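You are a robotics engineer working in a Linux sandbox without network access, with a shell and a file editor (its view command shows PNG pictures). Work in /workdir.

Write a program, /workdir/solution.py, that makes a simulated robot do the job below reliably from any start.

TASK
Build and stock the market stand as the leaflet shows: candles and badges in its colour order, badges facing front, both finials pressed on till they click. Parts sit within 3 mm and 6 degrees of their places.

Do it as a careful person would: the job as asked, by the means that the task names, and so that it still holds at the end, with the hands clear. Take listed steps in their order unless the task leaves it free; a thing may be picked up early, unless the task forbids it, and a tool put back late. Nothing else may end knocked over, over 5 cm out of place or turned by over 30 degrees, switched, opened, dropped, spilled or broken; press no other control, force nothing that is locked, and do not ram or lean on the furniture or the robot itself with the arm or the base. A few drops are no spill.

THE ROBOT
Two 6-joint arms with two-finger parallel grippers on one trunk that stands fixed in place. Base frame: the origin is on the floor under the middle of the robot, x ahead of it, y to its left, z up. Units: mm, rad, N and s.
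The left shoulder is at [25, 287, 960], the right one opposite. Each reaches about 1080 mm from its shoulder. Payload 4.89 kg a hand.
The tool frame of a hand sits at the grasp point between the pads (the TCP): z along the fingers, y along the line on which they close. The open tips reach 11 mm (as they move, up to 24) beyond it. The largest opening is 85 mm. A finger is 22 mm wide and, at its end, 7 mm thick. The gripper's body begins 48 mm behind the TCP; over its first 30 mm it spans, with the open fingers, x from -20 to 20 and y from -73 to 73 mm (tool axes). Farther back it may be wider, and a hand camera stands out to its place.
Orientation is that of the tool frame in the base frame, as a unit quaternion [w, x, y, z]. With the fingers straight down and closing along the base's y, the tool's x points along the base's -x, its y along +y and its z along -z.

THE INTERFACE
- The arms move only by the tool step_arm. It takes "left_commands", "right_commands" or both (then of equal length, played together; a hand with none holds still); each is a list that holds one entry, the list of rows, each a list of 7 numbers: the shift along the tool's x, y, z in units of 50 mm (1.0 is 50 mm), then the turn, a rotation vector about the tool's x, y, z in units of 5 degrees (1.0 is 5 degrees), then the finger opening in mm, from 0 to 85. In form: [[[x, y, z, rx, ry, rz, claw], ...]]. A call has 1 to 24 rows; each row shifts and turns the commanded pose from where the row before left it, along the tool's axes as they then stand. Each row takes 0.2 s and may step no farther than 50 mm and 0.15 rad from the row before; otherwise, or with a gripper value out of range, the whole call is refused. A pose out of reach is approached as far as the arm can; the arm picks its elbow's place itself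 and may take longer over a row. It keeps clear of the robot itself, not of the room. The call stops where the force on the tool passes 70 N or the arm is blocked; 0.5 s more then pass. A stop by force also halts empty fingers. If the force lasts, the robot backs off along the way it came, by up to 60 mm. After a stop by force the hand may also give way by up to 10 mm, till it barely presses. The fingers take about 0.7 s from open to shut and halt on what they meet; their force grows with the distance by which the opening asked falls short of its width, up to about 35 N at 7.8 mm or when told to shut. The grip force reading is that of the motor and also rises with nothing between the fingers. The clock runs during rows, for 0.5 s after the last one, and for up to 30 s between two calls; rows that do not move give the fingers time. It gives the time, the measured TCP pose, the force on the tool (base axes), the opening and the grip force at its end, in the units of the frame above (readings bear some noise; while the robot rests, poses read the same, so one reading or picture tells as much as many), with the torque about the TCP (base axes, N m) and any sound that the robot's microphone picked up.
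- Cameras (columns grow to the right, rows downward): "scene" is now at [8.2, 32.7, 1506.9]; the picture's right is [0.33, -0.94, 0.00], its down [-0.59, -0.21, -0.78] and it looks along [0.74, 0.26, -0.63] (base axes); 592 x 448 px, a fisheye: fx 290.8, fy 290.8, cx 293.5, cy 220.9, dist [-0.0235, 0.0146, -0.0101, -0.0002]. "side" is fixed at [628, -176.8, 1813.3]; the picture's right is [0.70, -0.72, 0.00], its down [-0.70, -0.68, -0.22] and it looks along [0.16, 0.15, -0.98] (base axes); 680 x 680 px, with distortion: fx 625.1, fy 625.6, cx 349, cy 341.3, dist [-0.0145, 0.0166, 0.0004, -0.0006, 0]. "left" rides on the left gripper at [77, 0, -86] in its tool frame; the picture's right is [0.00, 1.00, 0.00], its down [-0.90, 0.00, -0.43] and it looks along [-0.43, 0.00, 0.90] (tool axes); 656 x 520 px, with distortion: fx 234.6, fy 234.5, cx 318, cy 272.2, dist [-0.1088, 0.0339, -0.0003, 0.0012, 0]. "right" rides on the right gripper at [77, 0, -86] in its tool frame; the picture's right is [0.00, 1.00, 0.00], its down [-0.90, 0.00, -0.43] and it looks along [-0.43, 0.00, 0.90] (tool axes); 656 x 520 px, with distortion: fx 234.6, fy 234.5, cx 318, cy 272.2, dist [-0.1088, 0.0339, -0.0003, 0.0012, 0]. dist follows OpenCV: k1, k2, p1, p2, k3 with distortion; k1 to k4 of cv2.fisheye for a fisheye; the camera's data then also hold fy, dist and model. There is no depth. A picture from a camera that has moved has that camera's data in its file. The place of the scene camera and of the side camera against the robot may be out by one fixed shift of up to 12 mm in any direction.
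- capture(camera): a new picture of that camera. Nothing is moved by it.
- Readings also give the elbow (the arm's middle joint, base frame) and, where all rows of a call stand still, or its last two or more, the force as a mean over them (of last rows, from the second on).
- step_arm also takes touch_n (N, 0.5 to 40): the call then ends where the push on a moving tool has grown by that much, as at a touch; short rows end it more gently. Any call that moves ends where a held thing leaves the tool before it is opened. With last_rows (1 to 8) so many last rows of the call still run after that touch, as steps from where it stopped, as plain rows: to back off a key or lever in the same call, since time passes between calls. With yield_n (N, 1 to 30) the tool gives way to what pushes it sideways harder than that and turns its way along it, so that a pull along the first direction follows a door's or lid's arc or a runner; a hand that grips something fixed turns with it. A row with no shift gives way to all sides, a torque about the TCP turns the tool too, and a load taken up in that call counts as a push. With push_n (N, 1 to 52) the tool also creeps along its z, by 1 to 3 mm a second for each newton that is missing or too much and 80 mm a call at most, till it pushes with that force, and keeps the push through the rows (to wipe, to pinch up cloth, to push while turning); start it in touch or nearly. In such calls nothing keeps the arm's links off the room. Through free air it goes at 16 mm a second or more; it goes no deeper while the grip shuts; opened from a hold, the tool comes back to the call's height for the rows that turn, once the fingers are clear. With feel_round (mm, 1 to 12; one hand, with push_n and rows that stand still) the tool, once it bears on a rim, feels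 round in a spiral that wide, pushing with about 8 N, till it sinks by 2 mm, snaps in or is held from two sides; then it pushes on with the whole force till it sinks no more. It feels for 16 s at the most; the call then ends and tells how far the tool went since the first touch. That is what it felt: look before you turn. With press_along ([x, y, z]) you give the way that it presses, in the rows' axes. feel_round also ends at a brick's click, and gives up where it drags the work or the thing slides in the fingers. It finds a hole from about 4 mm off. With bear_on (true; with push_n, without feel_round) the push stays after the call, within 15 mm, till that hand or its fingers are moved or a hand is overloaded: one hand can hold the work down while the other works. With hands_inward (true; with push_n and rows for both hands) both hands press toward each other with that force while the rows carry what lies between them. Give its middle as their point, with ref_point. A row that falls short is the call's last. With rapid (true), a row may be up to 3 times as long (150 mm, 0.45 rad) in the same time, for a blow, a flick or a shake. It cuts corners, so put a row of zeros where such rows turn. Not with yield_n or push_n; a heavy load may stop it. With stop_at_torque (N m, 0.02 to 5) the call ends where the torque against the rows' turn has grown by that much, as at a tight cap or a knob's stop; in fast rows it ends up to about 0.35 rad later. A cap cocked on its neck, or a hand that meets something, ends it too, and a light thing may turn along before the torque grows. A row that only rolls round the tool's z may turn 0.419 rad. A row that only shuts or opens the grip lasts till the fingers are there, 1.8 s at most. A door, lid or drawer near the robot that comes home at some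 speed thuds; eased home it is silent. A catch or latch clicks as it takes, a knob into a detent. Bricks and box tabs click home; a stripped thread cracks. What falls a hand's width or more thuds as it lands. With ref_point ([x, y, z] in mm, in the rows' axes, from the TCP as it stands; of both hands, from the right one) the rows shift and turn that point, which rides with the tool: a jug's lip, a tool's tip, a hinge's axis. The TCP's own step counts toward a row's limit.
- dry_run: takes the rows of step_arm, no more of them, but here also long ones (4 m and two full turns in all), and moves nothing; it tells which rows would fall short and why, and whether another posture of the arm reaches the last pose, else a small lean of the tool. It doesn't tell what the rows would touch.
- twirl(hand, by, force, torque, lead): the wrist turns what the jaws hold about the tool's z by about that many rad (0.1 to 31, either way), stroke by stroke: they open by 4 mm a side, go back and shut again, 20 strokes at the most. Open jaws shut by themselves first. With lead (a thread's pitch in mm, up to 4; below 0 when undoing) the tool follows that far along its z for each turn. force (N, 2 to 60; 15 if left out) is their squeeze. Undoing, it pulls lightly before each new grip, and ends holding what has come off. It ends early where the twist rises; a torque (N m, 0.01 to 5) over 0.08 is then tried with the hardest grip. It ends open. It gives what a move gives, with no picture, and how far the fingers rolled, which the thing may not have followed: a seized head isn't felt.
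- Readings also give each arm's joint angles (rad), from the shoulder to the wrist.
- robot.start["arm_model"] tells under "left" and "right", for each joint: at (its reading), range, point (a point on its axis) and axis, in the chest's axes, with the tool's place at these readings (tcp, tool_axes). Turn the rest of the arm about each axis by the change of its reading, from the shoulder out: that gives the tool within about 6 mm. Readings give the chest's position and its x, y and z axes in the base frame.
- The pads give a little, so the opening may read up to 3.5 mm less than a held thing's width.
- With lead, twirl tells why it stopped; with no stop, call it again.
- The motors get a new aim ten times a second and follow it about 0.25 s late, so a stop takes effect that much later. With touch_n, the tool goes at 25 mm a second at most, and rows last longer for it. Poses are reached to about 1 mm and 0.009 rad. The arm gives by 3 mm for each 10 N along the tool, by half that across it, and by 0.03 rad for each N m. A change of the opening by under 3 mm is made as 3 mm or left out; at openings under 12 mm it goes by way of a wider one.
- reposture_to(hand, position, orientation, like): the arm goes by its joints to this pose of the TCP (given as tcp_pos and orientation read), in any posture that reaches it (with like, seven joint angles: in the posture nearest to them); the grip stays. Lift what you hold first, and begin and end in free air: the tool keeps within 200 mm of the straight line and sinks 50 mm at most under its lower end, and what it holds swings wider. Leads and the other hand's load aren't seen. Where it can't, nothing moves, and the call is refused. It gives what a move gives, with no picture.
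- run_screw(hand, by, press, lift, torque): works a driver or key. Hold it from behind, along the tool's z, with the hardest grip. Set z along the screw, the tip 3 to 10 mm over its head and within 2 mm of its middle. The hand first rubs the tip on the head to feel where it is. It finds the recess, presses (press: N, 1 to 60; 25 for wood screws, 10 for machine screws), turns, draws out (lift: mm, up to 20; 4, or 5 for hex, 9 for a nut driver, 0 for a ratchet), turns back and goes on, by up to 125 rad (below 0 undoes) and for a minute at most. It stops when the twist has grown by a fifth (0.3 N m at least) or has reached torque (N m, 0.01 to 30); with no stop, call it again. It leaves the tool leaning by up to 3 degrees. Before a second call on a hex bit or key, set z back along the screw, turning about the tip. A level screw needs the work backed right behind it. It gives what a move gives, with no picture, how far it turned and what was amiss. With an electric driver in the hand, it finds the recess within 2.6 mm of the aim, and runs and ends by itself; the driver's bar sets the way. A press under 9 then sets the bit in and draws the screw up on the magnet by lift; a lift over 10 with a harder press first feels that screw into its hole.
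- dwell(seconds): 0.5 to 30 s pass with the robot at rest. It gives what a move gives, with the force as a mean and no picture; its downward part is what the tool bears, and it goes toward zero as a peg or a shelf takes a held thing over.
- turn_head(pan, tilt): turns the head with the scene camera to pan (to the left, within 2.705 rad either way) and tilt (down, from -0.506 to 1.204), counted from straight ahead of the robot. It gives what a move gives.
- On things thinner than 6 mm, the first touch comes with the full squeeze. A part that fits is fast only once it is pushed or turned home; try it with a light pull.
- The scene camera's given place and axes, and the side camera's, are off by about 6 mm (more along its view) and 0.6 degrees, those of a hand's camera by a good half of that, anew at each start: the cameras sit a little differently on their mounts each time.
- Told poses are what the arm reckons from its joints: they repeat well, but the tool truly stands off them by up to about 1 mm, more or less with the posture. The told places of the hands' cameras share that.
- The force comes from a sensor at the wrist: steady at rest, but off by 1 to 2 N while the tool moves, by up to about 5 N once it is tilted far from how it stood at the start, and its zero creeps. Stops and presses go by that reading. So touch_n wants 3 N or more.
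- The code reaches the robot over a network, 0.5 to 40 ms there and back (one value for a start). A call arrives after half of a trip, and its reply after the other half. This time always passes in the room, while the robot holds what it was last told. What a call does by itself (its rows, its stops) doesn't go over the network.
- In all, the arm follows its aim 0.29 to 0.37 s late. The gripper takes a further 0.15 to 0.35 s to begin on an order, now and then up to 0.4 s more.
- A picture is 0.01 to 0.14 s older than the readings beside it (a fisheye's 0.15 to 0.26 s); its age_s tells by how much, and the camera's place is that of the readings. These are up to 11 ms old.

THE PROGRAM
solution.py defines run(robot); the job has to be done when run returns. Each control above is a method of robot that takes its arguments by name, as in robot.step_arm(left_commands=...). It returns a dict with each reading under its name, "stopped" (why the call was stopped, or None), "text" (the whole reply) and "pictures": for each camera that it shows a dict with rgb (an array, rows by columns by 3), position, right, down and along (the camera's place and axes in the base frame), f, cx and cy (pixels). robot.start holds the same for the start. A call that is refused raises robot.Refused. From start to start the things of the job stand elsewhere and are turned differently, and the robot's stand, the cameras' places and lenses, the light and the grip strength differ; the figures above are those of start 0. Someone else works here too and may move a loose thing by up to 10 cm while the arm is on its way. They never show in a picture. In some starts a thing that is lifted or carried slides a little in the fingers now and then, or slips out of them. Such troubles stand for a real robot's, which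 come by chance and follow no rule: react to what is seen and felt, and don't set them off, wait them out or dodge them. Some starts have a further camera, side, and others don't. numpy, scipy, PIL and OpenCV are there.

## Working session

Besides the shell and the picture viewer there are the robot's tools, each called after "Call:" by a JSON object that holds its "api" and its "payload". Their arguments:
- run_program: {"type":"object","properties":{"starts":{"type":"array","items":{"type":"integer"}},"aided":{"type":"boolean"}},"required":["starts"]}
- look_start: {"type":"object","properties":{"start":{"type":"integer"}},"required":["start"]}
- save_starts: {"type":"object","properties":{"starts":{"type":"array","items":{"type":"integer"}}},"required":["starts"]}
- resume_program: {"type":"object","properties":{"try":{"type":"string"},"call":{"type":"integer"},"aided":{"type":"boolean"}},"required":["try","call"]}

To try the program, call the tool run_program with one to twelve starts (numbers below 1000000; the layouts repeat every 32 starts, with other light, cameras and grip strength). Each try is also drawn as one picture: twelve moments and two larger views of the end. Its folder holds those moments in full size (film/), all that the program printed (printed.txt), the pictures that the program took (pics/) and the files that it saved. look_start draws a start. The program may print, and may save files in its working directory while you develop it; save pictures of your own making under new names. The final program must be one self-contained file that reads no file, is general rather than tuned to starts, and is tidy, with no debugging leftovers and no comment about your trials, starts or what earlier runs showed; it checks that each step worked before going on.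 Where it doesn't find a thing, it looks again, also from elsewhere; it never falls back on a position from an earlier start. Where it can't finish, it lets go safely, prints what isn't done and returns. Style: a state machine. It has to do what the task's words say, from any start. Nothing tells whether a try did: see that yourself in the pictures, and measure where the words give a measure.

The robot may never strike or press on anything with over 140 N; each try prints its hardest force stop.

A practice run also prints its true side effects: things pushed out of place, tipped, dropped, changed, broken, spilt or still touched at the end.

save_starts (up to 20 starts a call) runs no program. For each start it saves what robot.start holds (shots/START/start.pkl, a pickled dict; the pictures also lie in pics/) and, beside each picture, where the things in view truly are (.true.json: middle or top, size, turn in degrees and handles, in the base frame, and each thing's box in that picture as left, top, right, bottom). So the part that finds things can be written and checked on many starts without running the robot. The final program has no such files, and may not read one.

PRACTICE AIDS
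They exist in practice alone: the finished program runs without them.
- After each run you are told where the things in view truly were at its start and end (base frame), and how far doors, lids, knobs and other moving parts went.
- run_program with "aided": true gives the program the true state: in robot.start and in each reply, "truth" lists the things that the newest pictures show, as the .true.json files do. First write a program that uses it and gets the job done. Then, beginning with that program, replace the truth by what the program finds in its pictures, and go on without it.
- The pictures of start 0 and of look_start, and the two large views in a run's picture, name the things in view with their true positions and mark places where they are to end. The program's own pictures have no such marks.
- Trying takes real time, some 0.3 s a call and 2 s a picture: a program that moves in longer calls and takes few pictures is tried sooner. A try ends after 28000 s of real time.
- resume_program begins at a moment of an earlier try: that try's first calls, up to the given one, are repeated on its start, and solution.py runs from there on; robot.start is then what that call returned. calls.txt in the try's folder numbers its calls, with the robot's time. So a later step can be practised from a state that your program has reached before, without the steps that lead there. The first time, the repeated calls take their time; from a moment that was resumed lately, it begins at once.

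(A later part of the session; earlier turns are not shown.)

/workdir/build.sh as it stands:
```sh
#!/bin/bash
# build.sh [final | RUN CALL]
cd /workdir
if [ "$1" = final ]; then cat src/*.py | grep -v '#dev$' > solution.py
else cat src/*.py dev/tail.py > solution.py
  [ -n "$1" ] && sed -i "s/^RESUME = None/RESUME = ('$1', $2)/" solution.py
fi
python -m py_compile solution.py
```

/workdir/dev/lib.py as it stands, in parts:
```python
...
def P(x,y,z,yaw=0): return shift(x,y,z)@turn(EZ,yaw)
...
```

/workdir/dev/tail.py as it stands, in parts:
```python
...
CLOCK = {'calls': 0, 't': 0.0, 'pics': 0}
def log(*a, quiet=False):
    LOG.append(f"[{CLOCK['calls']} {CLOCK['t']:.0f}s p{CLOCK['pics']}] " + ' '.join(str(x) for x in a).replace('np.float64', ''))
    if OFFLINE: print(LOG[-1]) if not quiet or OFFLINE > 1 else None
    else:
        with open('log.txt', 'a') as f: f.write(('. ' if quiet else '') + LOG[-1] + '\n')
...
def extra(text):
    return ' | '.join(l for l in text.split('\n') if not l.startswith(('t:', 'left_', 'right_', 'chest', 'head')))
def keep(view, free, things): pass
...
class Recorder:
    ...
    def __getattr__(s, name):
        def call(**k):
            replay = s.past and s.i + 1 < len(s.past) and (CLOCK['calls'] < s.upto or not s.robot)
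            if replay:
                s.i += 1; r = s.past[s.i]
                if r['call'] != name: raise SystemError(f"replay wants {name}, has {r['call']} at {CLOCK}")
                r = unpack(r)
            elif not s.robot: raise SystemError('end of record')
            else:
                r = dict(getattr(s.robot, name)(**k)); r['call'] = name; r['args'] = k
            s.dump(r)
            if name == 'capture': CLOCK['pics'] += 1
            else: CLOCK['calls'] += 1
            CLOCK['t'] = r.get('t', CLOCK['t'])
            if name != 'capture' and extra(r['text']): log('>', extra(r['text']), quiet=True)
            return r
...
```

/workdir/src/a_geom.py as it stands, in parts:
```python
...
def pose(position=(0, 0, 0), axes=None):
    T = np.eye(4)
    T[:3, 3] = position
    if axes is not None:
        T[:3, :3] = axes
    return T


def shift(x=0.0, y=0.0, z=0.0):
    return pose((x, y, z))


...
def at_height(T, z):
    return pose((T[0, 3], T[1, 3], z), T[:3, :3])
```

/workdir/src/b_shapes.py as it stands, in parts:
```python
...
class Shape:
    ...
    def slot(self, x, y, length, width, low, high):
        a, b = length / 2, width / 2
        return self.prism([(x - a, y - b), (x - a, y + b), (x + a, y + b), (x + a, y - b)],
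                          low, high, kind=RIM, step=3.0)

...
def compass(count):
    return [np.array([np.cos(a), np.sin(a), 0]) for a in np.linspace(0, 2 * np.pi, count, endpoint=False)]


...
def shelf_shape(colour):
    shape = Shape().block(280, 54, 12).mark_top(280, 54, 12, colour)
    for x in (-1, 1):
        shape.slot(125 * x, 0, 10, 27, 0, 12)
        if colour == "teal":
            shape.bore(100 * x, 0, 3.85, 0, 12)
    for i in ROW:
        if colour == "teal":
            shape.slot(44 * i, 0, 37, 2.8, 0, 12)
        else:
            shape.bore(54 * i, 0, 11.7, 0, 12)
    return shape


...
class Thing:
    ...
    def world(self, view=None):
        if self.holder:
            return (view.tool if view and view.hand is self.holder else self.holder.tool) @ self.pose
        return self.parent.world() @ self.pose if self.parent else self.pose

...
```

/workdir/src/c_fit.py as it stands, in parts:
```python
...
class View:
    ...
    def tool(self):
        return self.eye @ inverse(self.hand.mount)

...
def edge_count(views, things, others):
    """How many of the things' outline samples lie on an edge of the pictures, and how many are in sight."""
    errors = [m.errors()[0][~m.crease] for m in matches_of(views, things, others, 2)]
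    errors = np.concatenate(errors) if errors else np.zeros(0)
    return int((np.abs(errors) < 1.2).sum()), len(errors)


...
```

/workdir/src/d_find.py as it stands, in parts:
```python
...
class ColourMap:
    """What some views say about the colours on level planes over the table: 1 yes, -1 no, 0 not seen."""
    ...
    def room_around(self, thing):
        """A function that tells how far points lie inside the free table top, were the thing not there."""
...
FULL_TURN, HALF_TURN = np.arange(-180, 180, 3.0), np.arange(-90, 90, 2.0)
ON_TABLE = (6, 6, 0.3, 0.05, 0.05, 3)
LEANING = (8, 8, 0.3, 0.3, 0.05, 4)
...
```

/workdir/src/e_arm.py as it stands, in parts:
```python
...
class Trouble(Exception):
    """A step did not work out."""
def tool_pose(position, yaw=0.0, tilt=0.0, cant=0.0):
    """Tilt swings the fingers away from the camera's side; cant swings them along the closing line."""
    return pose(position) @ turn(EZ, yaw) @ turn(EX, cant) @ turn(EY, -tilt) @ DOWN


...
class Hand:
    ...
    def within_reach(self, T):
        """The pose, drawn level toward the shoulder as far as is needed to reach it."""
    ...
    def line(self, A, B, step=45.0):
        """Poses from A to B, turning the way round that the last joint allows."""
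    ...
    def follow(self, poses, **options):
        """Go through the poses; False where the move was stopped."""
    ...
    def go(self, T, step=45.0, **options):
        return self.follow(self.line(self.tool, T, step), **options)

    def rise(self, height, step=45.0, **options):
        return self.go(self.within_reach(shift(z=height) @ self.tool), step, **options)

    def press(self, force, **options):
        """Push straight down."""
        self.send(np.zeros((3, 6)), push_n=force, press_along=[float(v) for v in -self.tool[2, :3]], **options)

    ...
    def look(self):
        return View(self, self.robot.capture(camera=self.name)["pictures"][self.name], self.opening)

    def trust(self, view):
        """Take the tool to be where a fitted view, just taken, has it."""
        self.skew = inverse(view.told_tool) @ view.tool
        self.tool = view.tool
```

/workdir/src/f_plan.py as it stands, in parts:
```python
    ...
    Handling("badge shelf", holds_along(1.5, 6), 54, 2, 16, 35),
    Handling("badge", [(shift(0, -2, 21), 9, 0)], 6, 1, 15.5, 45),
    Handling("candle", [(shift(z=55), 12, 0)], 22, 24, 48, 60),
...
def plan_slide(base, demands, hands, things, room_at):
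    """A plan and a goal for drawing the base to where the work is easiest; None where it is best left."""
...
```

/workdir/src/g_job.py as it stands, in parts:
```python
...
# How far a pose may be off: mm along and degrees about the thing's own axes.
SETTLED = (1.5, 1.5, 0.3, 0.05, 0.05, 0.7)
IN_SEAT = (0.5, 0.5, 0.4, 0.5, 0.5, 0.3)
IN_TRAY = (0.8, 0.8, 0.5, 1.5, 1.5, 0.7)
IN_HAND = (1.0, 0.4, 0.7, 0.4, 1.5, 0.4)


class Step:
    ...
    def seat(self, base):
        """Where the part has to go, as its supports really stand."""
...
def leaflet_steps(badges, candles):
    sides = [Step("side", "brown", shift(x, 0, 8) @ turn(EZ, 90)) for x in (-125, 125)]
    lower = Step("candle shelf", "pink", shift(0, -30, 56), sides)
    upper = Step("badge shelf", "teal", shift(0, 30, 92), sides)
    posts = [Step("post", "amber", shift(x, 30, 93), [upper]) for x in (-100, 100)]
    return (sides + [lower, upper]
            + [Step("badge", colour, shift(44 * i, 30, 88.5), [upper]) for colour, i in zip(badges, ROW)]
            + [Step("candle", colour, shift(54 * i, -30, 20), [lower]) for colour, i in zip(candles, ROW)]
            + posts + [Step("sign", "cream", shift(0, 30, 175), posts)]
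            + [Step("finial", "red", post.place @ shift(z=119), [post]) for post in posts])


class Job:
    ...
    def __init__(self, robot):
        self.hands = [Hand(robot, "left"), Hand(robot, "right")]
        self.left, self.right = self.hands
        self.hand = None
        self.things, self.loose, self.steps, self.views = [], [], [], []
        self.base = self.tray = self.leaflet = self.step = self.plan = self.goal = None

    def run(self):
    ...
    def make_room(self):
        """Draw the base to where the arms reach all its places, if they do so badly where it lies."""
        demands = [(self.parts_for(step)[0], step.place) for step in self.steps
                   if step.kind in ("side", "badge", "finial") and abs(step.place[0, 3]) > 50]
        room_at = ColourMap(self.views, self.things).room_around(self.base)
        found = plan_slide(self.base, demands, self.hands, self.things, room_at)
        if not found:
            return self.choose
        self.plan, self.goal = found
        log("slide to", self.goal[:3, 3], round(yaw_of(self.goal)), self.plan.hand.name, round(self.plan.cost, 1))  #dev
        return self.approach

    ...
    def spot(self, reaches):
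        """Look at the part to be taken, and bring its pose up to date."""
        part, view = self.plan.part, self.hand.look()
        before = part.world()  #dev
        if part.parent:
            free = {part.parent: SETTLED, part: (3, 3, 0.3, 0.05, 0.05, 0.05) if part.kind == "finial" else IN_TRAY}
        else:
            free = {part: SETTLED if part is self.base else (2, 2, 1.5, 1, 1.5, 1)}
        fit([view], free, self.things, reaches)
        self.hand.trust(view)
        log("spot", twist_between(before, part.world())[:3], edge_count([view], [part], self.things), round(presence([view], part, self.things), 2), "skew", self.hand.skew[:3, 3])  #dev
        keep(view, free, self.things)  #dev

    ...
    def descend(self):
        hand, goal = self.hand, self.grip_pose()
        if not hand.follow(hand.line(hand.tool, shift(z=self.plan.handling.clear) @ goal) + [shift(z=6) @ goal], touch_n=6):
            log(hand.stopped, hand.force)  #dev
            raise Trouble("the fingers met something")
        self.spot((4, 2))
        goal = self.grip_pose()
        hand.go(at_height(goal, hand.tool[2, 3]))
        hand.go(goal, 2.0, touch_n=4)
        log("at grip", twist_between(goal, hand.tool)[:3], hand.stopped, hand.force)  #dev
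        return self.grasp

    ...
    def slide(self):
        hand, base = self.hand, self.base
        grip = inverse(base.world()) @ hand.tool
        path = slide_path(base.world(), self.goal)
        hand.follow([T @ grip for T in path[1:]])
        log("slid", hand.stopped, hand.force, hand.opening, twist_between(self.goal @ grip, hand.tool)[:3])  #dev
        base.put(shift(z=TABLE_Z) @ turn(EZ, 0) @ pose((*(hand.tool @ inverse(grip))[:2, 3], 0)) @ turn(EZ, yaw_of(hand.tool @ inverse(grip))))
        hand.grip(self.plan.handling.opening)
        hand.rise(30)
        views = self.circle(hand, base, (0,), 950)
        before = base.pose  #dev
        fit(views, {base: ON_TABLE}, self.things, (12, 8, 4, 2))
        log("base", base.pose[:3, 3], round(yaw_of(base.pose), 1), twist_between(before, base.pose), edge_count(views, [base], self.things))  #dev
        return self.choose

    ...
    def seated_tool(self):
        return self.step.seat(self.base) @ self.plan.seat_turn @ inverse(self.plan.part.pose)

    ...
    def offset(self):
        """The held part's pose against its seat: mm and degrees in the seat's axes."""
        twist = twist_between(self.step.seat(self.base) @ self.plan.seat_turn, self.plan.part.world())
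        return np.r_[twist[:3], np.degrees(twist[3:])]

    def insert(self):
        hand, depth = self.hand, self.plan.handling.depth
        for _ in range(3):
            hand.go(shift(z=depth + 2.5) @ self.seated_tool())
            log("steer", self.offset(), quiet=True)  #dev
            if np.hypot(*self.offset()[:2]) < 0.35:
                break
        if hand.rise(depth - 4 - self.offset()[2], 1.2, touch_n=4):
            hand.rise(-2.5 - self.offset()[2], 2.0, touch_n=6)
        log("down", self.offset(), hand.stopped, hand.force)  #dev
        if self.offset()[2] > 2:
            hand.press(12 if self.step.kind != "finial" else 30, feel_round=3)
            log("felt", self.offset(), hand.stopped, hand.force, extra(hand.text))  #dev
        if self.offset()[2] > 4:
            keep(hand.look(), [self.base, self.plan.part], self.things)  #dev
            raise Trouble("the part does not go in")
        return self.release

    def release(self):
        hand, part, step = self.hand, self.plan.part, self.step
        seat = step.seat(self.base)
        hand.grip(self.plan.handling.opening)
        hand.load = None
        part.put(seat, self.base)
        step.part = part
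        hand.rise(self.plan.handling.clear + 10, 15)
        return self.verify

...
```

```bash
cd /workdir && cat > /tmp/lat2.py <<'E'
exec(open('/workdir/dev/lib.py').read())
L=pickle.load(open('runs/006_start0/log.pkl','rb'))
cp=np.cumsum([l[1][:3] for l in L],0); P=cp+np.array([l[2] for l in L])
R=tool_pose((0,0,0),20,15)[:3,:3]; print(R)
np.set_printoptions(suppress=True,precision=1,linewidth=200,floatmode='fixed',sign=' ')
for i in range(1,82):
    d=P[i]-P[i-1]
    print(f'{L[i][0]:7}','cmd',L[i][1][:3]@R,'got',d@R,f'{np.linalg.norm(d):.2f}','err',(L[i][2]-np.array([.45,-.35,.25]))@R, np.round((np.array(L[i][4])-L[i-1][4])*1000).astype(int))
E
python /tmp/lat2.py
```

```text
[[-0.91 -0.34  0.24]
 [-0.33  0.94  0.09]
 [-0.26  0.   -0.97]]
r1      cmd [ 0.4  0.3  0.9] got [-0.1 -0.0 -0.1] 0.14 err [-0.6 -0.2 -0.6] [ 0  0  0  0  0  0  0]
r1      cmd [-0.0 -0.8 -0.6] got [ 0.7 -0.7 -0.1] 0.99 err [ 0.1 -0.1 -0.1] [-2 -2  0  4  1 -2 -2]
r1      cmd [ 0.0  0.8  0.6] got [ 0.2  1.1  1.0] 1.52 err [ 0.3  0.2  0.3] [ 2  0  0  2  4  2  2]
r1      cmd [-0.7  0.3  0.6] got [-0.9  0.4  0.1] 0.99 err [ 0.1  0.4 -0.2] [ 0  3  0 -4 -4  0  0]
r1      cmd [ 0.7 -0.3 -0.6] got [ 0.7 -0.3 -1.0] 1.28 err [ 0.1  0.4 -0.6] [ 0 -3  0  2  0  0  0]
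r1      cmd [ 1.0 -0.1 -0.3] got [ 0.7 -0.1  0.0] 0.70 err [-0.2  0.4 -0.3] [ 0 -2  0  3  2  0 -2]
r1      cmd [-1.0  0.1  0.3] got [-0.6 -0.0  0.3] 0.64 err [ 0.2  0.3 -0.3] [ 0  2  0 -3 -2  0  2]
r2      cmd [ 1.9  0.4  0.5] got [ 1.5  0.3  0.3] 1.58 err [-0.2  0.1 -0.5] [ 0 -4  0  7  6  0 -2]
r2      cmd [-1.9 -0.4 -0.5] got [-1.7 -0.2  0.3] 1.76 err [-0.0  0.3  0.3] [ 0  6  0 -7 -6  0  2]
r2      cmd [ 1.9 -0.5  0.2] got [ 2.1 -0.8 -0.4] 2.27 err [ 0.1  0.1 -0.4] [-2 -6  0  9  6 -2 -2]
r2      cmd [-1.9  0.5 -0.2] got [-1.9  0.2  0.5] 2.01 err [ 0.1 -0.3  0.3] [ 2  6  0 -9 -4  2  0]
r2      cmd [-1.2  1.5  0.6] got [-1.2  1.8  0.5] 2.19 err [ 0.2  0.0  0.3] [ 2  1  0 -4 -2  0  3]
r2      cmd [ 1.2 -1.5 -0.6] got [ 1.0 -1.9 -0.3] 2.12 err [-0.1 -0.4  0.6] [-2 -1  0  4  2  0 -3]
r2      cmd [-1.4 -1.4 -0.1] got [-1.2 -1.0 -0.9] 1.80 err [ 0.1  0.1 -0.2] [-2  1  0 -5 -3 -2  0]
r2      cmd [ 1.4  1.4  0.1] got [ 1.2  0.9 -0.1] 1.47 err [-0.1 -0.5 -0.4] [ 2 -3  0  3  1  2  0]
r4      cmd [-2.2 -0.8  3.2] got [-2.4  0.2  3.7] 4.44 err [-0.2  0.5  0.1] [ 0 10  0 -8  2  0  2]
r4      cmd [ 2.2  0.8 -3.2] got [ 2.5 -0.1 -2.7] 3.72 err [ 0.0 -0.4  0.6] [ 0 -8  0 10  0  0 -2]
r4      cmd [ 3.5 -0.4 -1.8] got [ 3.7  0.2 -2.2] 4.35 err [ 0.2  0.3  0.1] [ -2 -11   0  16   5  -2   0]
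r4      cmd [-3.5  0.4  1.8] got [-3.7 -0.2  2.1] 4.32 err [ 0.0 -0.4  0.5] [  2  11   0 -16  -5   2   0]
r4      cmd [ 3.9  0.6 -0.4] got [ 3.9  1.3 -1.4] 4.32 err [-0.0  0.3 -0.5] [  0 -11   0  16   7   0   0]
r4      cmd [-3.9 -0.6  0.4] got [-3.9 -1.3  1.2] 4.31 err [-0.0 -0.4  0.3] [  0  11   0 -18  -9   0   0]
r4      cmd [-3.8  0.1 -1.1] got [-3.7  0.1 -1.4] 3.97 err [ 0.1 -0.4  0.0] [  0   5   0 -14  -8   0   2]
r4      cmd [ 3.8 -0.1  1.1] got [ 3.5  0.1  1.3] 3.77 err [-0.2 -0.3  0.2] [ 0 -5  0 14 10  0 -2]
r10     cmd [ 4.2  1.0 -9.0] got [ 4.4  1.4 -9.0] 10.10 err [-0.0  0.2  0.3] [  0 -23   0  18  -5   0   0]
r10     cmd [-4.2 -1.0  9.0] got [-4.5 -1.4  8.5] 9.74 err [-0.2 -0.2 -0.2] [  0  21   0 -16   3   0   0]
r10     cmd [-5.4 -6.9 -4.9] got [-5.5 -6.1 -4.9] 9.58 err [-0.4  0.6 -0.2] [ -9   5   0 -24 -19  -4  -7]
r10     cmd [ 5.4  6.9  4.9] got [ 5.8  6.0  5.1] 9.79 err [ 0.0 -0.3 -0.1] [ 9 -5  0 24 21  4  7]
r10     cmd [-9.8  1.7  0.9] got [-9.7  2.0  1.5] 10.02 err [ 0.1 -0.0  0.5] [  4  22   0 -40 -19   2   5]
r10     cmd [ 9.8 -1.7 -0.9] got [ 9.6 -1.9 -1.4] 9.89 err [-0.1 -0.2 -0.0] [ -4 -22   0  40  19  -4  -5]
r10     cmd [-2.9  6.0 -7.5] got [-3.3  5.9 -7.6] 10.14 err [-0.5 -0.3 -0.2] [  9  -4   0 -16 -19   4   9]
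r10     cmd [ 2.9 -6.0  7.5] got [ 3.5 -5.6  7.8] 10.17 err [ 0.2  0.1  0.1] [-9  4  0 16 19 -4 -9]
z0.5    cmd [ 0.1  0.0  0.5] got [-0.1  0.1 -0.1] 0.14 err [-0.0  0.2 -0.5] [ 0  0  0  0  0  2  0]
z0.5    cmd [ 0.1  0.0  0.5] got [ 0.3 -0.3  1.0] 1.05 err [ 0.1 -0.1  0.0] [ 0  2  0  2  2  0  0]
z0.5    cmd [ 0.1  0.0  0.5] got [ 0.0  0.0  0.1] 0.10 err [ 0.0 -0.1 -0.4] [ 0  0  0  0  0  0  0]
z0.5    cmd [ 0.1  0.0  0.5] got [ 0.2  0.0  0.9] 0.90 err [ 0.1 -0.1  0.0] [ 0  0  0  1  2  0  0]
z0.5    cmd [ 0.1  0.0  0.5] got [ 0.0  0.0  0.1] 0.10 err [ 0.0 -0.1 -0.4] [ 0  0  0  0  0  0  0]
z0.5    cmd [ 0.1  0.0  0.5] got [ 0.2  0.2  1.0] 1.02 err [ 0.1  0.1  0.1] [ 0  1  0  0  3  0  0]
up      cmd [-0.8  0.0 -2.9] got [-0.5  0.2 -3.2] 3.23 err [ 0.3  0.3 -0.1] [ 0 -3  0 -3 -7  0  0]
z1      cmd [ 0.3  0.0  1.0] got [ 0.1 -0.3  1.1] 1.16 err [ 0.2  0.0  0.0] [ 0  2  0  2  2  0  0]
z1      cmd [ 0.3  0.0  1.0] got [ 0.3  0.0  0.9] 1.00 err [ 0.3  0.0 -0.0] [ 0  0  0  1  2  0  0]
z1      cmd [ 0.3  0.0  1.0] got [ 0.1 -0.1  1.2] 1.22 err [ 0.1 -0.0  0.2] [ 0  1  0  0  3  0  0]
z1      cmd [ 0.3  0.0  1.0] got [ 0.1 -0.1  0.8] 0.81 err [ 0.0 -0.2  0.0] [ 0  2  0  2  2  0  0]
z1      cmd [ 0.3  0.0  1.0] got [ 0.4  0.2  0.9] 1.02 err [ 0.2  0.0  0.0] [ 0  0  0  2  2  0  0]
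z1      cmd [ 0.3  0.0  1.0] got [ 0.2 -0.0  1.0] 1.00 err [ 0.1 -0.0  0.0] [ 0  2  0  0  1  0  0]
up      cmd [-1.6  0.0 -5.8] got [-1.3  0.1 -5.5] 5.60 err [ 0.4  0.0  0.4] [  0  -5   0  -7 -12   0   0]
z2.5    cmd [ 0.6  0.0  2.4] got [ 0.3  0.1  2.0] 2.02 err [-0.0  0.2 -0.0] [ 0  1  0  3  5  0  0]
z2.5    cmd [ 0.6  0.0  2.4] got [ 0.8 -0.2  2.9] 3.01 err [ 0.2 -0.0  0.4] [ 0  2  0  4  6  0  0]
z2.5    cmd [ 0.6  0.0  2.4] got [ 0.6  0.4  2.0] 2.13 err [ 0.2  0.3  0.0] [ 0  2  0  2  5  0  0]
z2.5    cmd [ 0.6  0.0  2.4] got [ 0.7 -0.0  3.0] 3.10 err [ 0.2  0.3  0.6] [ 0  3  0  3  5  0  0]
z2.5    cmd [ 0.6  0.0  2.4] got [ 0.6  0.0  1.8] 1.90 err [ 0.2  0.3  0.0] [ 0  2  0  4  5  0  0]
z2.5    cmd [ 0.6  0.0  2.4] got [ 0.7 -0.2  1.9] 2.02 err [ 0.2  0.1 -0.5] [ 0  2  0  1  6  0  0]
up      cmd [ -3.9   0.0 -14.5] got [ -3.8  -0.1 -13.5] 14.00 err [ 0.3  0.0  0.5] [  0 -14   0 -15 -32   0   0]
touch   cmd [ 1.0  0.0  3.9] got [ 0.8 -0.0  3.5] 3.60 err [ 0.1 -0.0  0.1] [ 0  5  0  3  9  0  0]
touch   cmd [ 1.0  0.0  3.9] got [ 1.2  0.1  4.2] 4.40 err [ 0.3  0.1  0.5] [ 0  4  0  5  9  0  0]
touch   cmd [ 1.0  0.0  3.9] got [ 0.9  0.2  4.1] 4.21 err [ 0.2  0.3  0.7] [ 0  3  0  6  8  0  0]
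touch   cmd [ 1.0  0.0  3.9] got [ 1.2 -0.0  3.6] 3.81 err [ 0.3  0.2  0.5] [ 0  4  0  3  9  0  0]
touch   cmd [ 1.0  0.0  3.9] got [ 0.9 -0.2  4.1] 4.21 err [ 0.2  0.1  0.7] [ 0  5  0  5  9  0  0]
touch   cmd [ 1.0  0.0  3.9] got [ 1.5 -0.1  4.6] 4.81 err [ 0.7 -0.1  1.4] [ 0  3  0  6  8  0  0]
up      cmd [ -6.2   0.0 -23.2] got [ -5.6   0.2 -24.0] 24.61 err [ 1.3  0.1  0.6] [  0 -26   0 -25 -48   0   0]
ty      cmd [-0.1  0.3  0.0] got [-0.7 -0.1  0.2] 0.73 err [ 0.7 -0.2  0.8] [ 0  4  0 -3 -2  0  0]
ty      cmd [-0.1  0.3  0.0] got [-0.1 -0.0  0.0] 0.10 err [ 0.7 -0.5  0.8] [ 0  0  0  0  0  0  0]
ty      cmd [-0.1  0.3  0.0] got [-0.0  1.0  0.1] 1.05 err [ 0.8  0.2  0.9] [ 2  0  0  0  0  0  2]
ty      cmd [-0.1  0.3  0.0] got [ 0.0 -0.0  0.1] 0.10 err [ 0.9 -0.0  1.0] [ 0  0  0  0  0  0  0]
ty      cmd [ 0.1 -0.3 -0.0] got [-0.0  0.0  0.0] 0.00 err [ 0.8  0.2  1.0] [ 0  0  0  0  0  0  0]
ty      cmd [ 0.1 -0.3 -0.0] got [-0.0  0.0  0.0] 0.00 err [ 0.7  0.5  1.0] [ 0  0  0  0  0  0  0]
ty      cmd [ 0.1 -0.3 -0.0] got [-0.1 -1.1 -0.2] 1.10 err [ 0.5 -0.3  0.9] [-2  0  0  0  0  0 -2]
ty      cmd [ 0.1 -0.3 -0.0] got [ 0.1  0.1 -0.0] 0.14 err [ 0.5  0.1  0.9] [ 0  0  0  0  0  0  0]
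yield   cmd [-0.1  0.3  0.0] got [ 0.0 -0.0 -0.0] 0.00 err [ 0.6 -0.1  0.8] [ 0  0  0  0  0  0  0]
yield   cmd [-0.1  0.3  0.0] got [ 0.0 -0.1 -0.0] 0.10 err [ 0.7 -0.5  0.8] [ 0  0  0  0  0  0  0]
yield   cmd [-0.1  0.3  0.0] got [ 0.0  0.9 -0.0] 0.85 err [ 0.8  0.0  0.8] [ 2  0  0  0  0  0  2]
yield   cmd [-0.1  0.3  0.0] got [ 0.0 -0.0 -0.0] 0.00 err [ 0.9 -0.2  0.7] [ 0  0  0  0  0  0  0]
yield   cmd [ 0.1 -0.3 -0.0] got [ 0.0  0.0  0.1] 0.10 err [ 0.8  0.0  0.9] [ 0  0  0  0  0  0  0]
yield   cmd [ 0.1 -0.3 -0.0] got [-0.0  0.0 -0.1] 0.10 err [ 0.7  0.3  0.8] [ 0  0  0  0  0  0  0]
yield   cmd [ 0.1 -0.3 -0.0] got [-0.1 -0.9  0.0] 0.89 err [ 0.5 -0.3  0.9] [-2  0  0  0  0  0 -2]
yield   cmd [ 0.1 -0.3 -0.0] got [-0.1  0.1 -0.1] 0.14 err [ 0.3  0.1  0.8] [ 0  0  0  0  0  0  0]
yieldz  cmd [ 0.8  0.0  2.9] got [ 1.7  0.2  2.8] 3.23 err [ 1.2  0.3  0.7] [ 0  0  0  7  9  0  0]
yieldz  cmd [ 0.8  0.0  2.9] got [ 0.8 -0.2  2.9] 3.01 err [ 1.2  0.1  0.7] [ 0  3  0  3  5  0  0]
yieldz  cmd [ 0.8  0.0  2.9] got [ 1.0 -0.1  3.3] 3.40 err [ 1.4  0.0  1.0] [ 0  2  0  4  7  0  0]
yieldz  cmd [ 0.8  0.0  2.9] got [ 0.9  0.0  2.9] 3.00 err [ 1.5  0.1  1.0] [ 0  3  0  5  7  0  0]
back    cmd [-0.1  0.3  0.0] got [ 0.1 -0.0  0.3] 0.30 err [ 1.7 -0.2  1.3] [ 0  0  0  0  0  0  0]
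back    cmd [-0.1  0.3  0.0] got [-0.4  1.2 -0.4] 1.30 err [ 1.3  0.7  0.8] [ 2  0  0 -2  0  0  2]
```

```bash
cd /workdir && for n in 17 26; do grep  'down\|felt\|verify\|==\|align\|steer' runs/008_start$n/log.txt | sed 's/stopped in row.*got/TOUCH/; s/[a-z]* joints allow[^|]*|//' | cut -c1-200; done; grep -h '^\. .*>' runs/008_start*/log.txt | sed 's/^[^>]*> //; s/[-0-9.]\+/N/g' | sort | uniq -c
```

```text
[25 48s p12] == brown side right [-0. 24.  0.] 0.6
. [38 80s p14] state align
[38 80s p15] align part [ 0.2 -0.1  0.3 -0.  -0.3  0. ] (65, 68) base [-0.2  0.1 -0.1  0.  -0.  -0.1] (229, 237) skew [-0.1 -0.  -0.3]
. [39 81s p15] steer [-0.3 -0.7 15.3  0.1 -0.1  0.3]
. [40 82s p15] steer [ 0.1  0.7 14.   0.1 -0.  -0.3]
. [41 83s p15] steer [ 0.5 -0.3 14.8 -0.2  0.2 -0.2]
[42 85s p15] down [ 0.7 -0.7  8.9 -0.2  0.4 -0.2] TOUCH [0.1 1.3 1.4]
[43 102s p15] felt [ 1.7 -0.5 -1.4  0.7 -1.7 -2.4] None [-0.9 -0.9  8.1]  the right tool went since the first touch: [0.8, -0.3, -3.6]
. [45 106s p15] state verify
[45 106s p16] verify [-0.2 -0.1 -0.1  0.4  0.7 -1.1] (131, 136) 1.0
[45 106s p16] == brown side right [-0. 24.  0.] 0.8
. [55 125s p18] state align
[55 125s p19] align part [ 0.2  0.   0.5  0.   0.1 -0. ] (68, 68) base [ 0.2  0.1  0.  -0.   0.   0.2] (125, 245) skew [-0.1 -0.1 -0.1]
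. [56 126s p19] steer [-0.3  0.6 14.5  0.2 -0.  -0.1]
. [57 127s p19] steer [ 0.6 -0.2 14.2  0.2 -0.  -0.1]
. [58 128s p19] steer [-0.2  0.  15.2 -0.5  0.1 -0.1]
[59 129s p19] down [-0.2 -0.1 14.3 -0.5  0.1 -0.1] TOUCH [0.2 0.4 0.7]
[60 139s p19] felt [-5.3 -1.   0.6 -0.1 -0.1 -1.2] stopped in row 3 (right hand): it sank and bears again, or is held from two sides; the commanded pose is now the measured one [-0.3  1.2  0.9]  the r
. [62 142s p19] state verify
[62 142s p20] verify [-1.1 -0.4 -1.6  0.   0.7 -0.5] (125, 136) 1.0
[62 142s p20] == pink candle shelf left [-0.  8.  0.] 0.0
. [75 170s p22] state align
[75 170s p23] align part [-0.4 -0.1  0.4 -0.1  0.1  0.1] (149, 158) base [ 0.4 -0.2 -0.  -0.   0.  -0.5] (73, 74) skew [ 0.  0. -0.]
. [76 171s p23] steer [-0.5 -0.5 18.4  0.4  0.4  0.1]
. [77 172s p23] steer [ 0.4  0.1 18.8 -0.2  0.1  0.1]
. [78 173s p23] steer [ 0.4  0.2 18.8 -0.1  0.1  0.2]
[80 177s p23] down [-0.4 -0.   0.6 -0.  -0.3  0.1] TOUCH [ 0.8 -0.4 -1. ]
. [82 179s p23] state verify
[82 179s p24] verify [-0.8  0.3 -0.1 -0.  -0.1  0. ] (265, 268) 0.89
[82 179s p24] == teal badge shelf left [-0.  8.  0.] 0.0
. [92 198s p26] state align
[92 198s p27] align part [ 0.1 -0.1 -0.   0.4  0.  -0.2] (182, 196) base [ 0.1  0.3  0.   0.  -0.  -0.3] (136, 139) skew [ 0.  -0.   0.1]
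. [93 199s p27] steer [-0.2 -0.2 18.8 -0.  -0.  -0.2]
[95 204s p27] down [-0.3 -0.5  0.4 -0.2 -0.3 -0. ] TOUCH [0.3 0.1 0.6]
. [97 206s p27] state verify
[97 206s p28] verify [-0.3  0.2  0.3  0.  -0.   0.2] (302, 305) 1.0
[97 206s p28] == blue badge right [-0.  8.  0.] 1.0
. [109 230s p30] state align
[109 230s p31] align part [ 0.4 -0.5  0.1 -0.2 -0.4  0.1] (56, 66) base [-0.2 -0.9 -0.  -0.  -0.   0.2] (320, 366) skew [-0.1  0.2 -0.1]
. [110 231s p31] steer [-0.1 -0.3 18.  -0.   0.1 -0.1]
[112 235s p31] down [ 0.4 -0.1  9.2 -0.   0.1 -0.1] TOUCH [0.3 0.3 1.3]
[113 252s p31] felt [-1.6 -0.   8.9  0.  -0.3 -0.4] None [ 1.1 -4.   8.8]  the right tool went since the first touch: [-2.3, 0.4, -0.1]
[36 83s p15] == brown side right [-0. 24.  0.] 0.6
. [49 111s p17] state align
[49 111s p18] align part [ 0.4 -0.3 -0.2  0.3 -0.3  0.2] (75, 79) base [ 0.8  0.7 -0.4  0.   0.  -0.1] (213, 238) skew [-0.4 -0.  -1.1]
. [50 112s p18] steer [-0.7  0.3 14.5  0.1  0.1  0. ]
. [51 113s p18] steer [ 0.2  0.7 14.6  0.1  0.1  0. ]
. [52 114s p18] steer [-0.1 -0.9 14.2 -0.4 -0.1 -0.1]
[53 116s p18] down [-0.1 -0.6 13.1 -0.4 -0.3 -0.1] TOUCH [0.3 0.2 0.9]
[54 119s p18] felt [-1.5  0.7  5.4  0.3  2.4  0.4] stopped in row 3 (right hand): it sank and bears again, or is held from two sides; the commanded pose is now the measured one [0.8 0.8 1.8]  the righ
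    129 left joints allow a turn about the tool's z of: [N, N]
      3 left joints allow a turn about the tool's z of: [N, N] | stopped in row N (left hand): the force on the tool changed by as much as was asked; the commanded pose now lies on the row's line, as far along as the tool got
    148 right joints allow a turn about the tool's z of: [N, N]
      7 right joints allow a turn about the tool's z of: [N, N] | stopped in row N (right hand): the force on the tool changed by as much as was asked; the commanded pose now lies on the row's line, as far along as the tool got
      5 right joints allow a turn about the tool's z of: [N, N] | the right tool went since the first touch: [N, N, N]
      2 right joints allow a turn about the tool's z of: [N, N] | the right tool went since the first touch: [N, N, N] | stopped in row N (right hand): it sank and bears again, or is held from two sides; the commanded pose is now the measured one
```

```bash
cd /workdir && python - <<'E'
import re
def sub(f,a,b,n=1):
    s=open(f).read(); assert s.count(a)>=1,(f,a); open(f,'w').write(s.replace(a,b) if n==0 else s.replace(a,b,n))
sub('src/b_shapes.py','shape.slot(44 * i, 0, 37, 2.8, 0, 12)','shape.slot(44 * i, 0, 37, 2.8, 3, 12)')
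sub('src/f_plan.py','6, 1, 15.5, 45)','6, 1, 9, 45)')
sub('src/g_job.py','shift(44 * i, 30, 88.5)','shift(44 * i, 30, 95)')
sub('src/d_find.py','ON_TABLE = (6, 6, 0.3, 0.05, 0.05, 3)','ON_TABLE = (6, 6, 0, 0, 0, 3)')
sub('src/g_job.py','SETTLED = (1.5, 1.5, 0.3, 0.05, 0.05, 0.7)','SETTLED = (2.5, 2.5, 0, 0, 0, 1.2)')
sub('src/e_arm.py','''    def rise(self, height''','''    def glide(self, offset, step=45.0, **options):
        """Shift the tool without turning it."""
        count = int(np.ceil(max(np.linalg.norm(offset), 0.1) / step))
        return self.follow([pose(np.array(offset) * (i + 1) / count) @ self.tool for i in range(count)], **options)

    def rise(self, height''')
sub('src/e_arm.py','''        return self.go(self.within_reach(shift(z=height) @ self.tool), step, **options)''',
'''        return self.glide((self.within_reach(shift(z=height) @ self.tool) - self.tool)[:3, 3], step, **options)''')
s=open('src/g_job.py').read()
a=s.index('    def insert(self):'); b=s.index('    def release(self):')
s=s[:a]+'''    def hover(self, aside, height):
        """Shift the held part to this place over its seat."""
        for _ in range(2):
            miss = (pose((*aside, height)) @ self.step.seat(self.base) - self.plan.part.world())[:3, 3]
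            if np.hypot(*miss[:2]) > 0.45 or abs(miss[2]) > 1.5:
                self.hand.glide(miss)
            log("steer", self.offset(), quiet=True)  #dev

    def sink(self, height, force, step):
        """Lower the held part to this height over its seat, or till it bears with the force; its height then."""
        self.hand.glide((0, 0, height - self.offset()[2]), step, touch_n=force)
        log("sink", force, self.offset(), "TOUCH" if self.hand.stopped else "", self.hand.force)  #dev
        return self.offset()[2]

    def insert(self):
        """Lower the part; where it lands on the rim of its seat, hop round till it goes in."""
        hand, depth = self.hand, self.plan.handling.depth
        hand.go(shift(z=depth + 4) @ self.seated_tool())
        for aside in HOPS:
            self.hover(aside, depth + 2.5)
            if self.sink(depth - 7, 9, 1.5) < depth - 2.5:
                return self.push_home
            hand.rise(depth + 2.5 - self.offset()[2])
        keep(hand.look(), [self.base, self.plan.part], self.things)  #dev
        raise Trouble("the part does not go in")

    def push_home(self):
        if self.offset()[2] > 12:
            self.sink(6, 12, 4.0)
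        for force in (10, 25):
            if self.sink(-3, force, 1.5) < 0.8:
                break
        if self.step.kind == "finial":
            self.hand.press(30)
            log("pressed", self.offset(), self.hand.force)  #dev
        if self.offset()[2] > 4 and self.step.kind != "finial":
            keep(self.hand.look(), [self.base, self.plan.part], self.things)  #dev
            raise Trouble("the part does not go home")
        return self.release

'''+s[b:]
s=s.replace('''IN_HAND = (1.0, 0.4, 0.7, 0.4, 1.5, 0.4)
''','''IN_HAND = (1.5, 0.4, 1.5, 0.4, 2.0, 0.4)

HOPS = [(0, 0)] + [1.1 * way[:2] for way in compass(6)] + [2.2 * way[:2] for way in compass(10)]
''')
s=s.replace('''        self.base = self.tray = self.leaflet = self.step = self.plan = self.goal = None
''','''        self.base = self.tray = self.leaflet = self.step = self.plan = self.goal = self.room_at = None
        self.slides = 0
''')
s=s.replace('''        room_at = ColourMap(self.views, self.things).room_around(self.base)
        found = plan_slide(self.base, demands, self.hands, self.things, room_at)
''','''        self.room_at = self.room_at or ColourMap(self.views, self.things).room_around(self.base)
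        found = self.slides < 3 and plan_slide(self.base, demands, self.hands, self.things, self.room_at)
        self.slides += 1
''')
s=s.replace('''edge_count(views, [base], self.things))  #dev
        return self.choose''','''edge_count(views, [base], self.things))  #dev
        return self.make_room''')
s=s.replace('''        if not hand.follow(hand.line(hand.tool, shift(z=self.plan.handling.clear) @ goal) + [shift(z=6) @ goal], touch_n=6):
''','''        if not (hand.go(shift(z=self.plan.handling.clear) @ goal, 25) and hand.go(shift(z=6) @ goal, touch_n=6)):
''')
s=s.replace('''        hand.go(at_height(goal, hand.tool[2, 3]))
        hand.go(goal, 2.0, touch_n=4)
''','''        hand.go(shift(z=3) @ goal, touch_n=4)
        hand.glide((goal - hand.tool)[:3, 3], 2.0, touch_n=4)
''')
s=s.replace('''        hand.trust(view)
        keep(view, free, self.things)  #dev
        log("align''','''        hand.trust(view)
        keep(view, free, self.things)  #dev
        log("align''')
open('src/g_job.py','w').write(s)
sub('dev/tail.py',"('t:', 'left_', 'right_', 'chest', 'head')))","('t:', 'left_', 'right_', 'chest', 'head', 'left joints allow', 'right joints allow')) and 'as much as was asked' not in l)")
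sub('dev/tail.py',"(CLOCK['calls'] < s.upto or not s.robot)","(CLOCK['calls'] < s.upto or not s.robot)")
sub('dev/tail.py',"""            if name == 'capture': CLOCK['pics'] += 1
            else: CLOCK['calls'] += 1""","""            CLOCK['pics'] += name == 'capture'; CLOCK['calls'] += 1""")
sub('dev/tail.py',"log('>', extra(r['text']), quiet=True)","log('>', extra(r['text']))")
E
./build.sh && cat /tmp/fake.py | head -40
```

```text
# dry check with survey pictures: nearest recorded picture per capture
exec(open('/workdir/dev/lib.py').read()); exec(open('/workdir/dev/tail.py').read()); OFFLINE=1
st,sh=pickle.load(open('/workdir/runs/007_start5/shots.pkl','rb'))
class Fake:
    start=st
    def __init__(s):
        s.r=dict(st); s.T={}
        for n in('left','right'): s.T[n]=Hand(s,n).tool
    def step_arm(s,**k):
        for n in s.T:
            if n+'_commands' in k:
                rows=k[n+'_commands'][0]; assert len(rows)<=24
                for r in rows:
                    assert np.linalg.norm(r[:3])<=1 and np.linalg.norm(r[3:6])*np.radians(5)<=.15
                    s.T[n]=s.T[n]@pose(np.array(r[:3])*50,spin(np.radians(np.array(r[3:6])*5)))
                x,y,z,w=Rotation.from_matrix(s.T[n][:3,:3]).as_quat(); s.r[n+'_tcp_pos']=s.T[n][:3,3]; s.r[n+'_orientation']=[w,x,y,z]; s.r[n+'_opening']=r[6] or J.plan.handling.width
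        return s.r
    def capture(s,camera):
        p=min([x for x in sh if x['cam']==camera],key=lambda x:distance(x['tool'],s.T[camera])+3*angle(x['tool'],s.T[camera]))
        return {'pictures':{camera:p}}
Hand.trust=lambda s,v:None
J=Job(Fake()); J.run()
```

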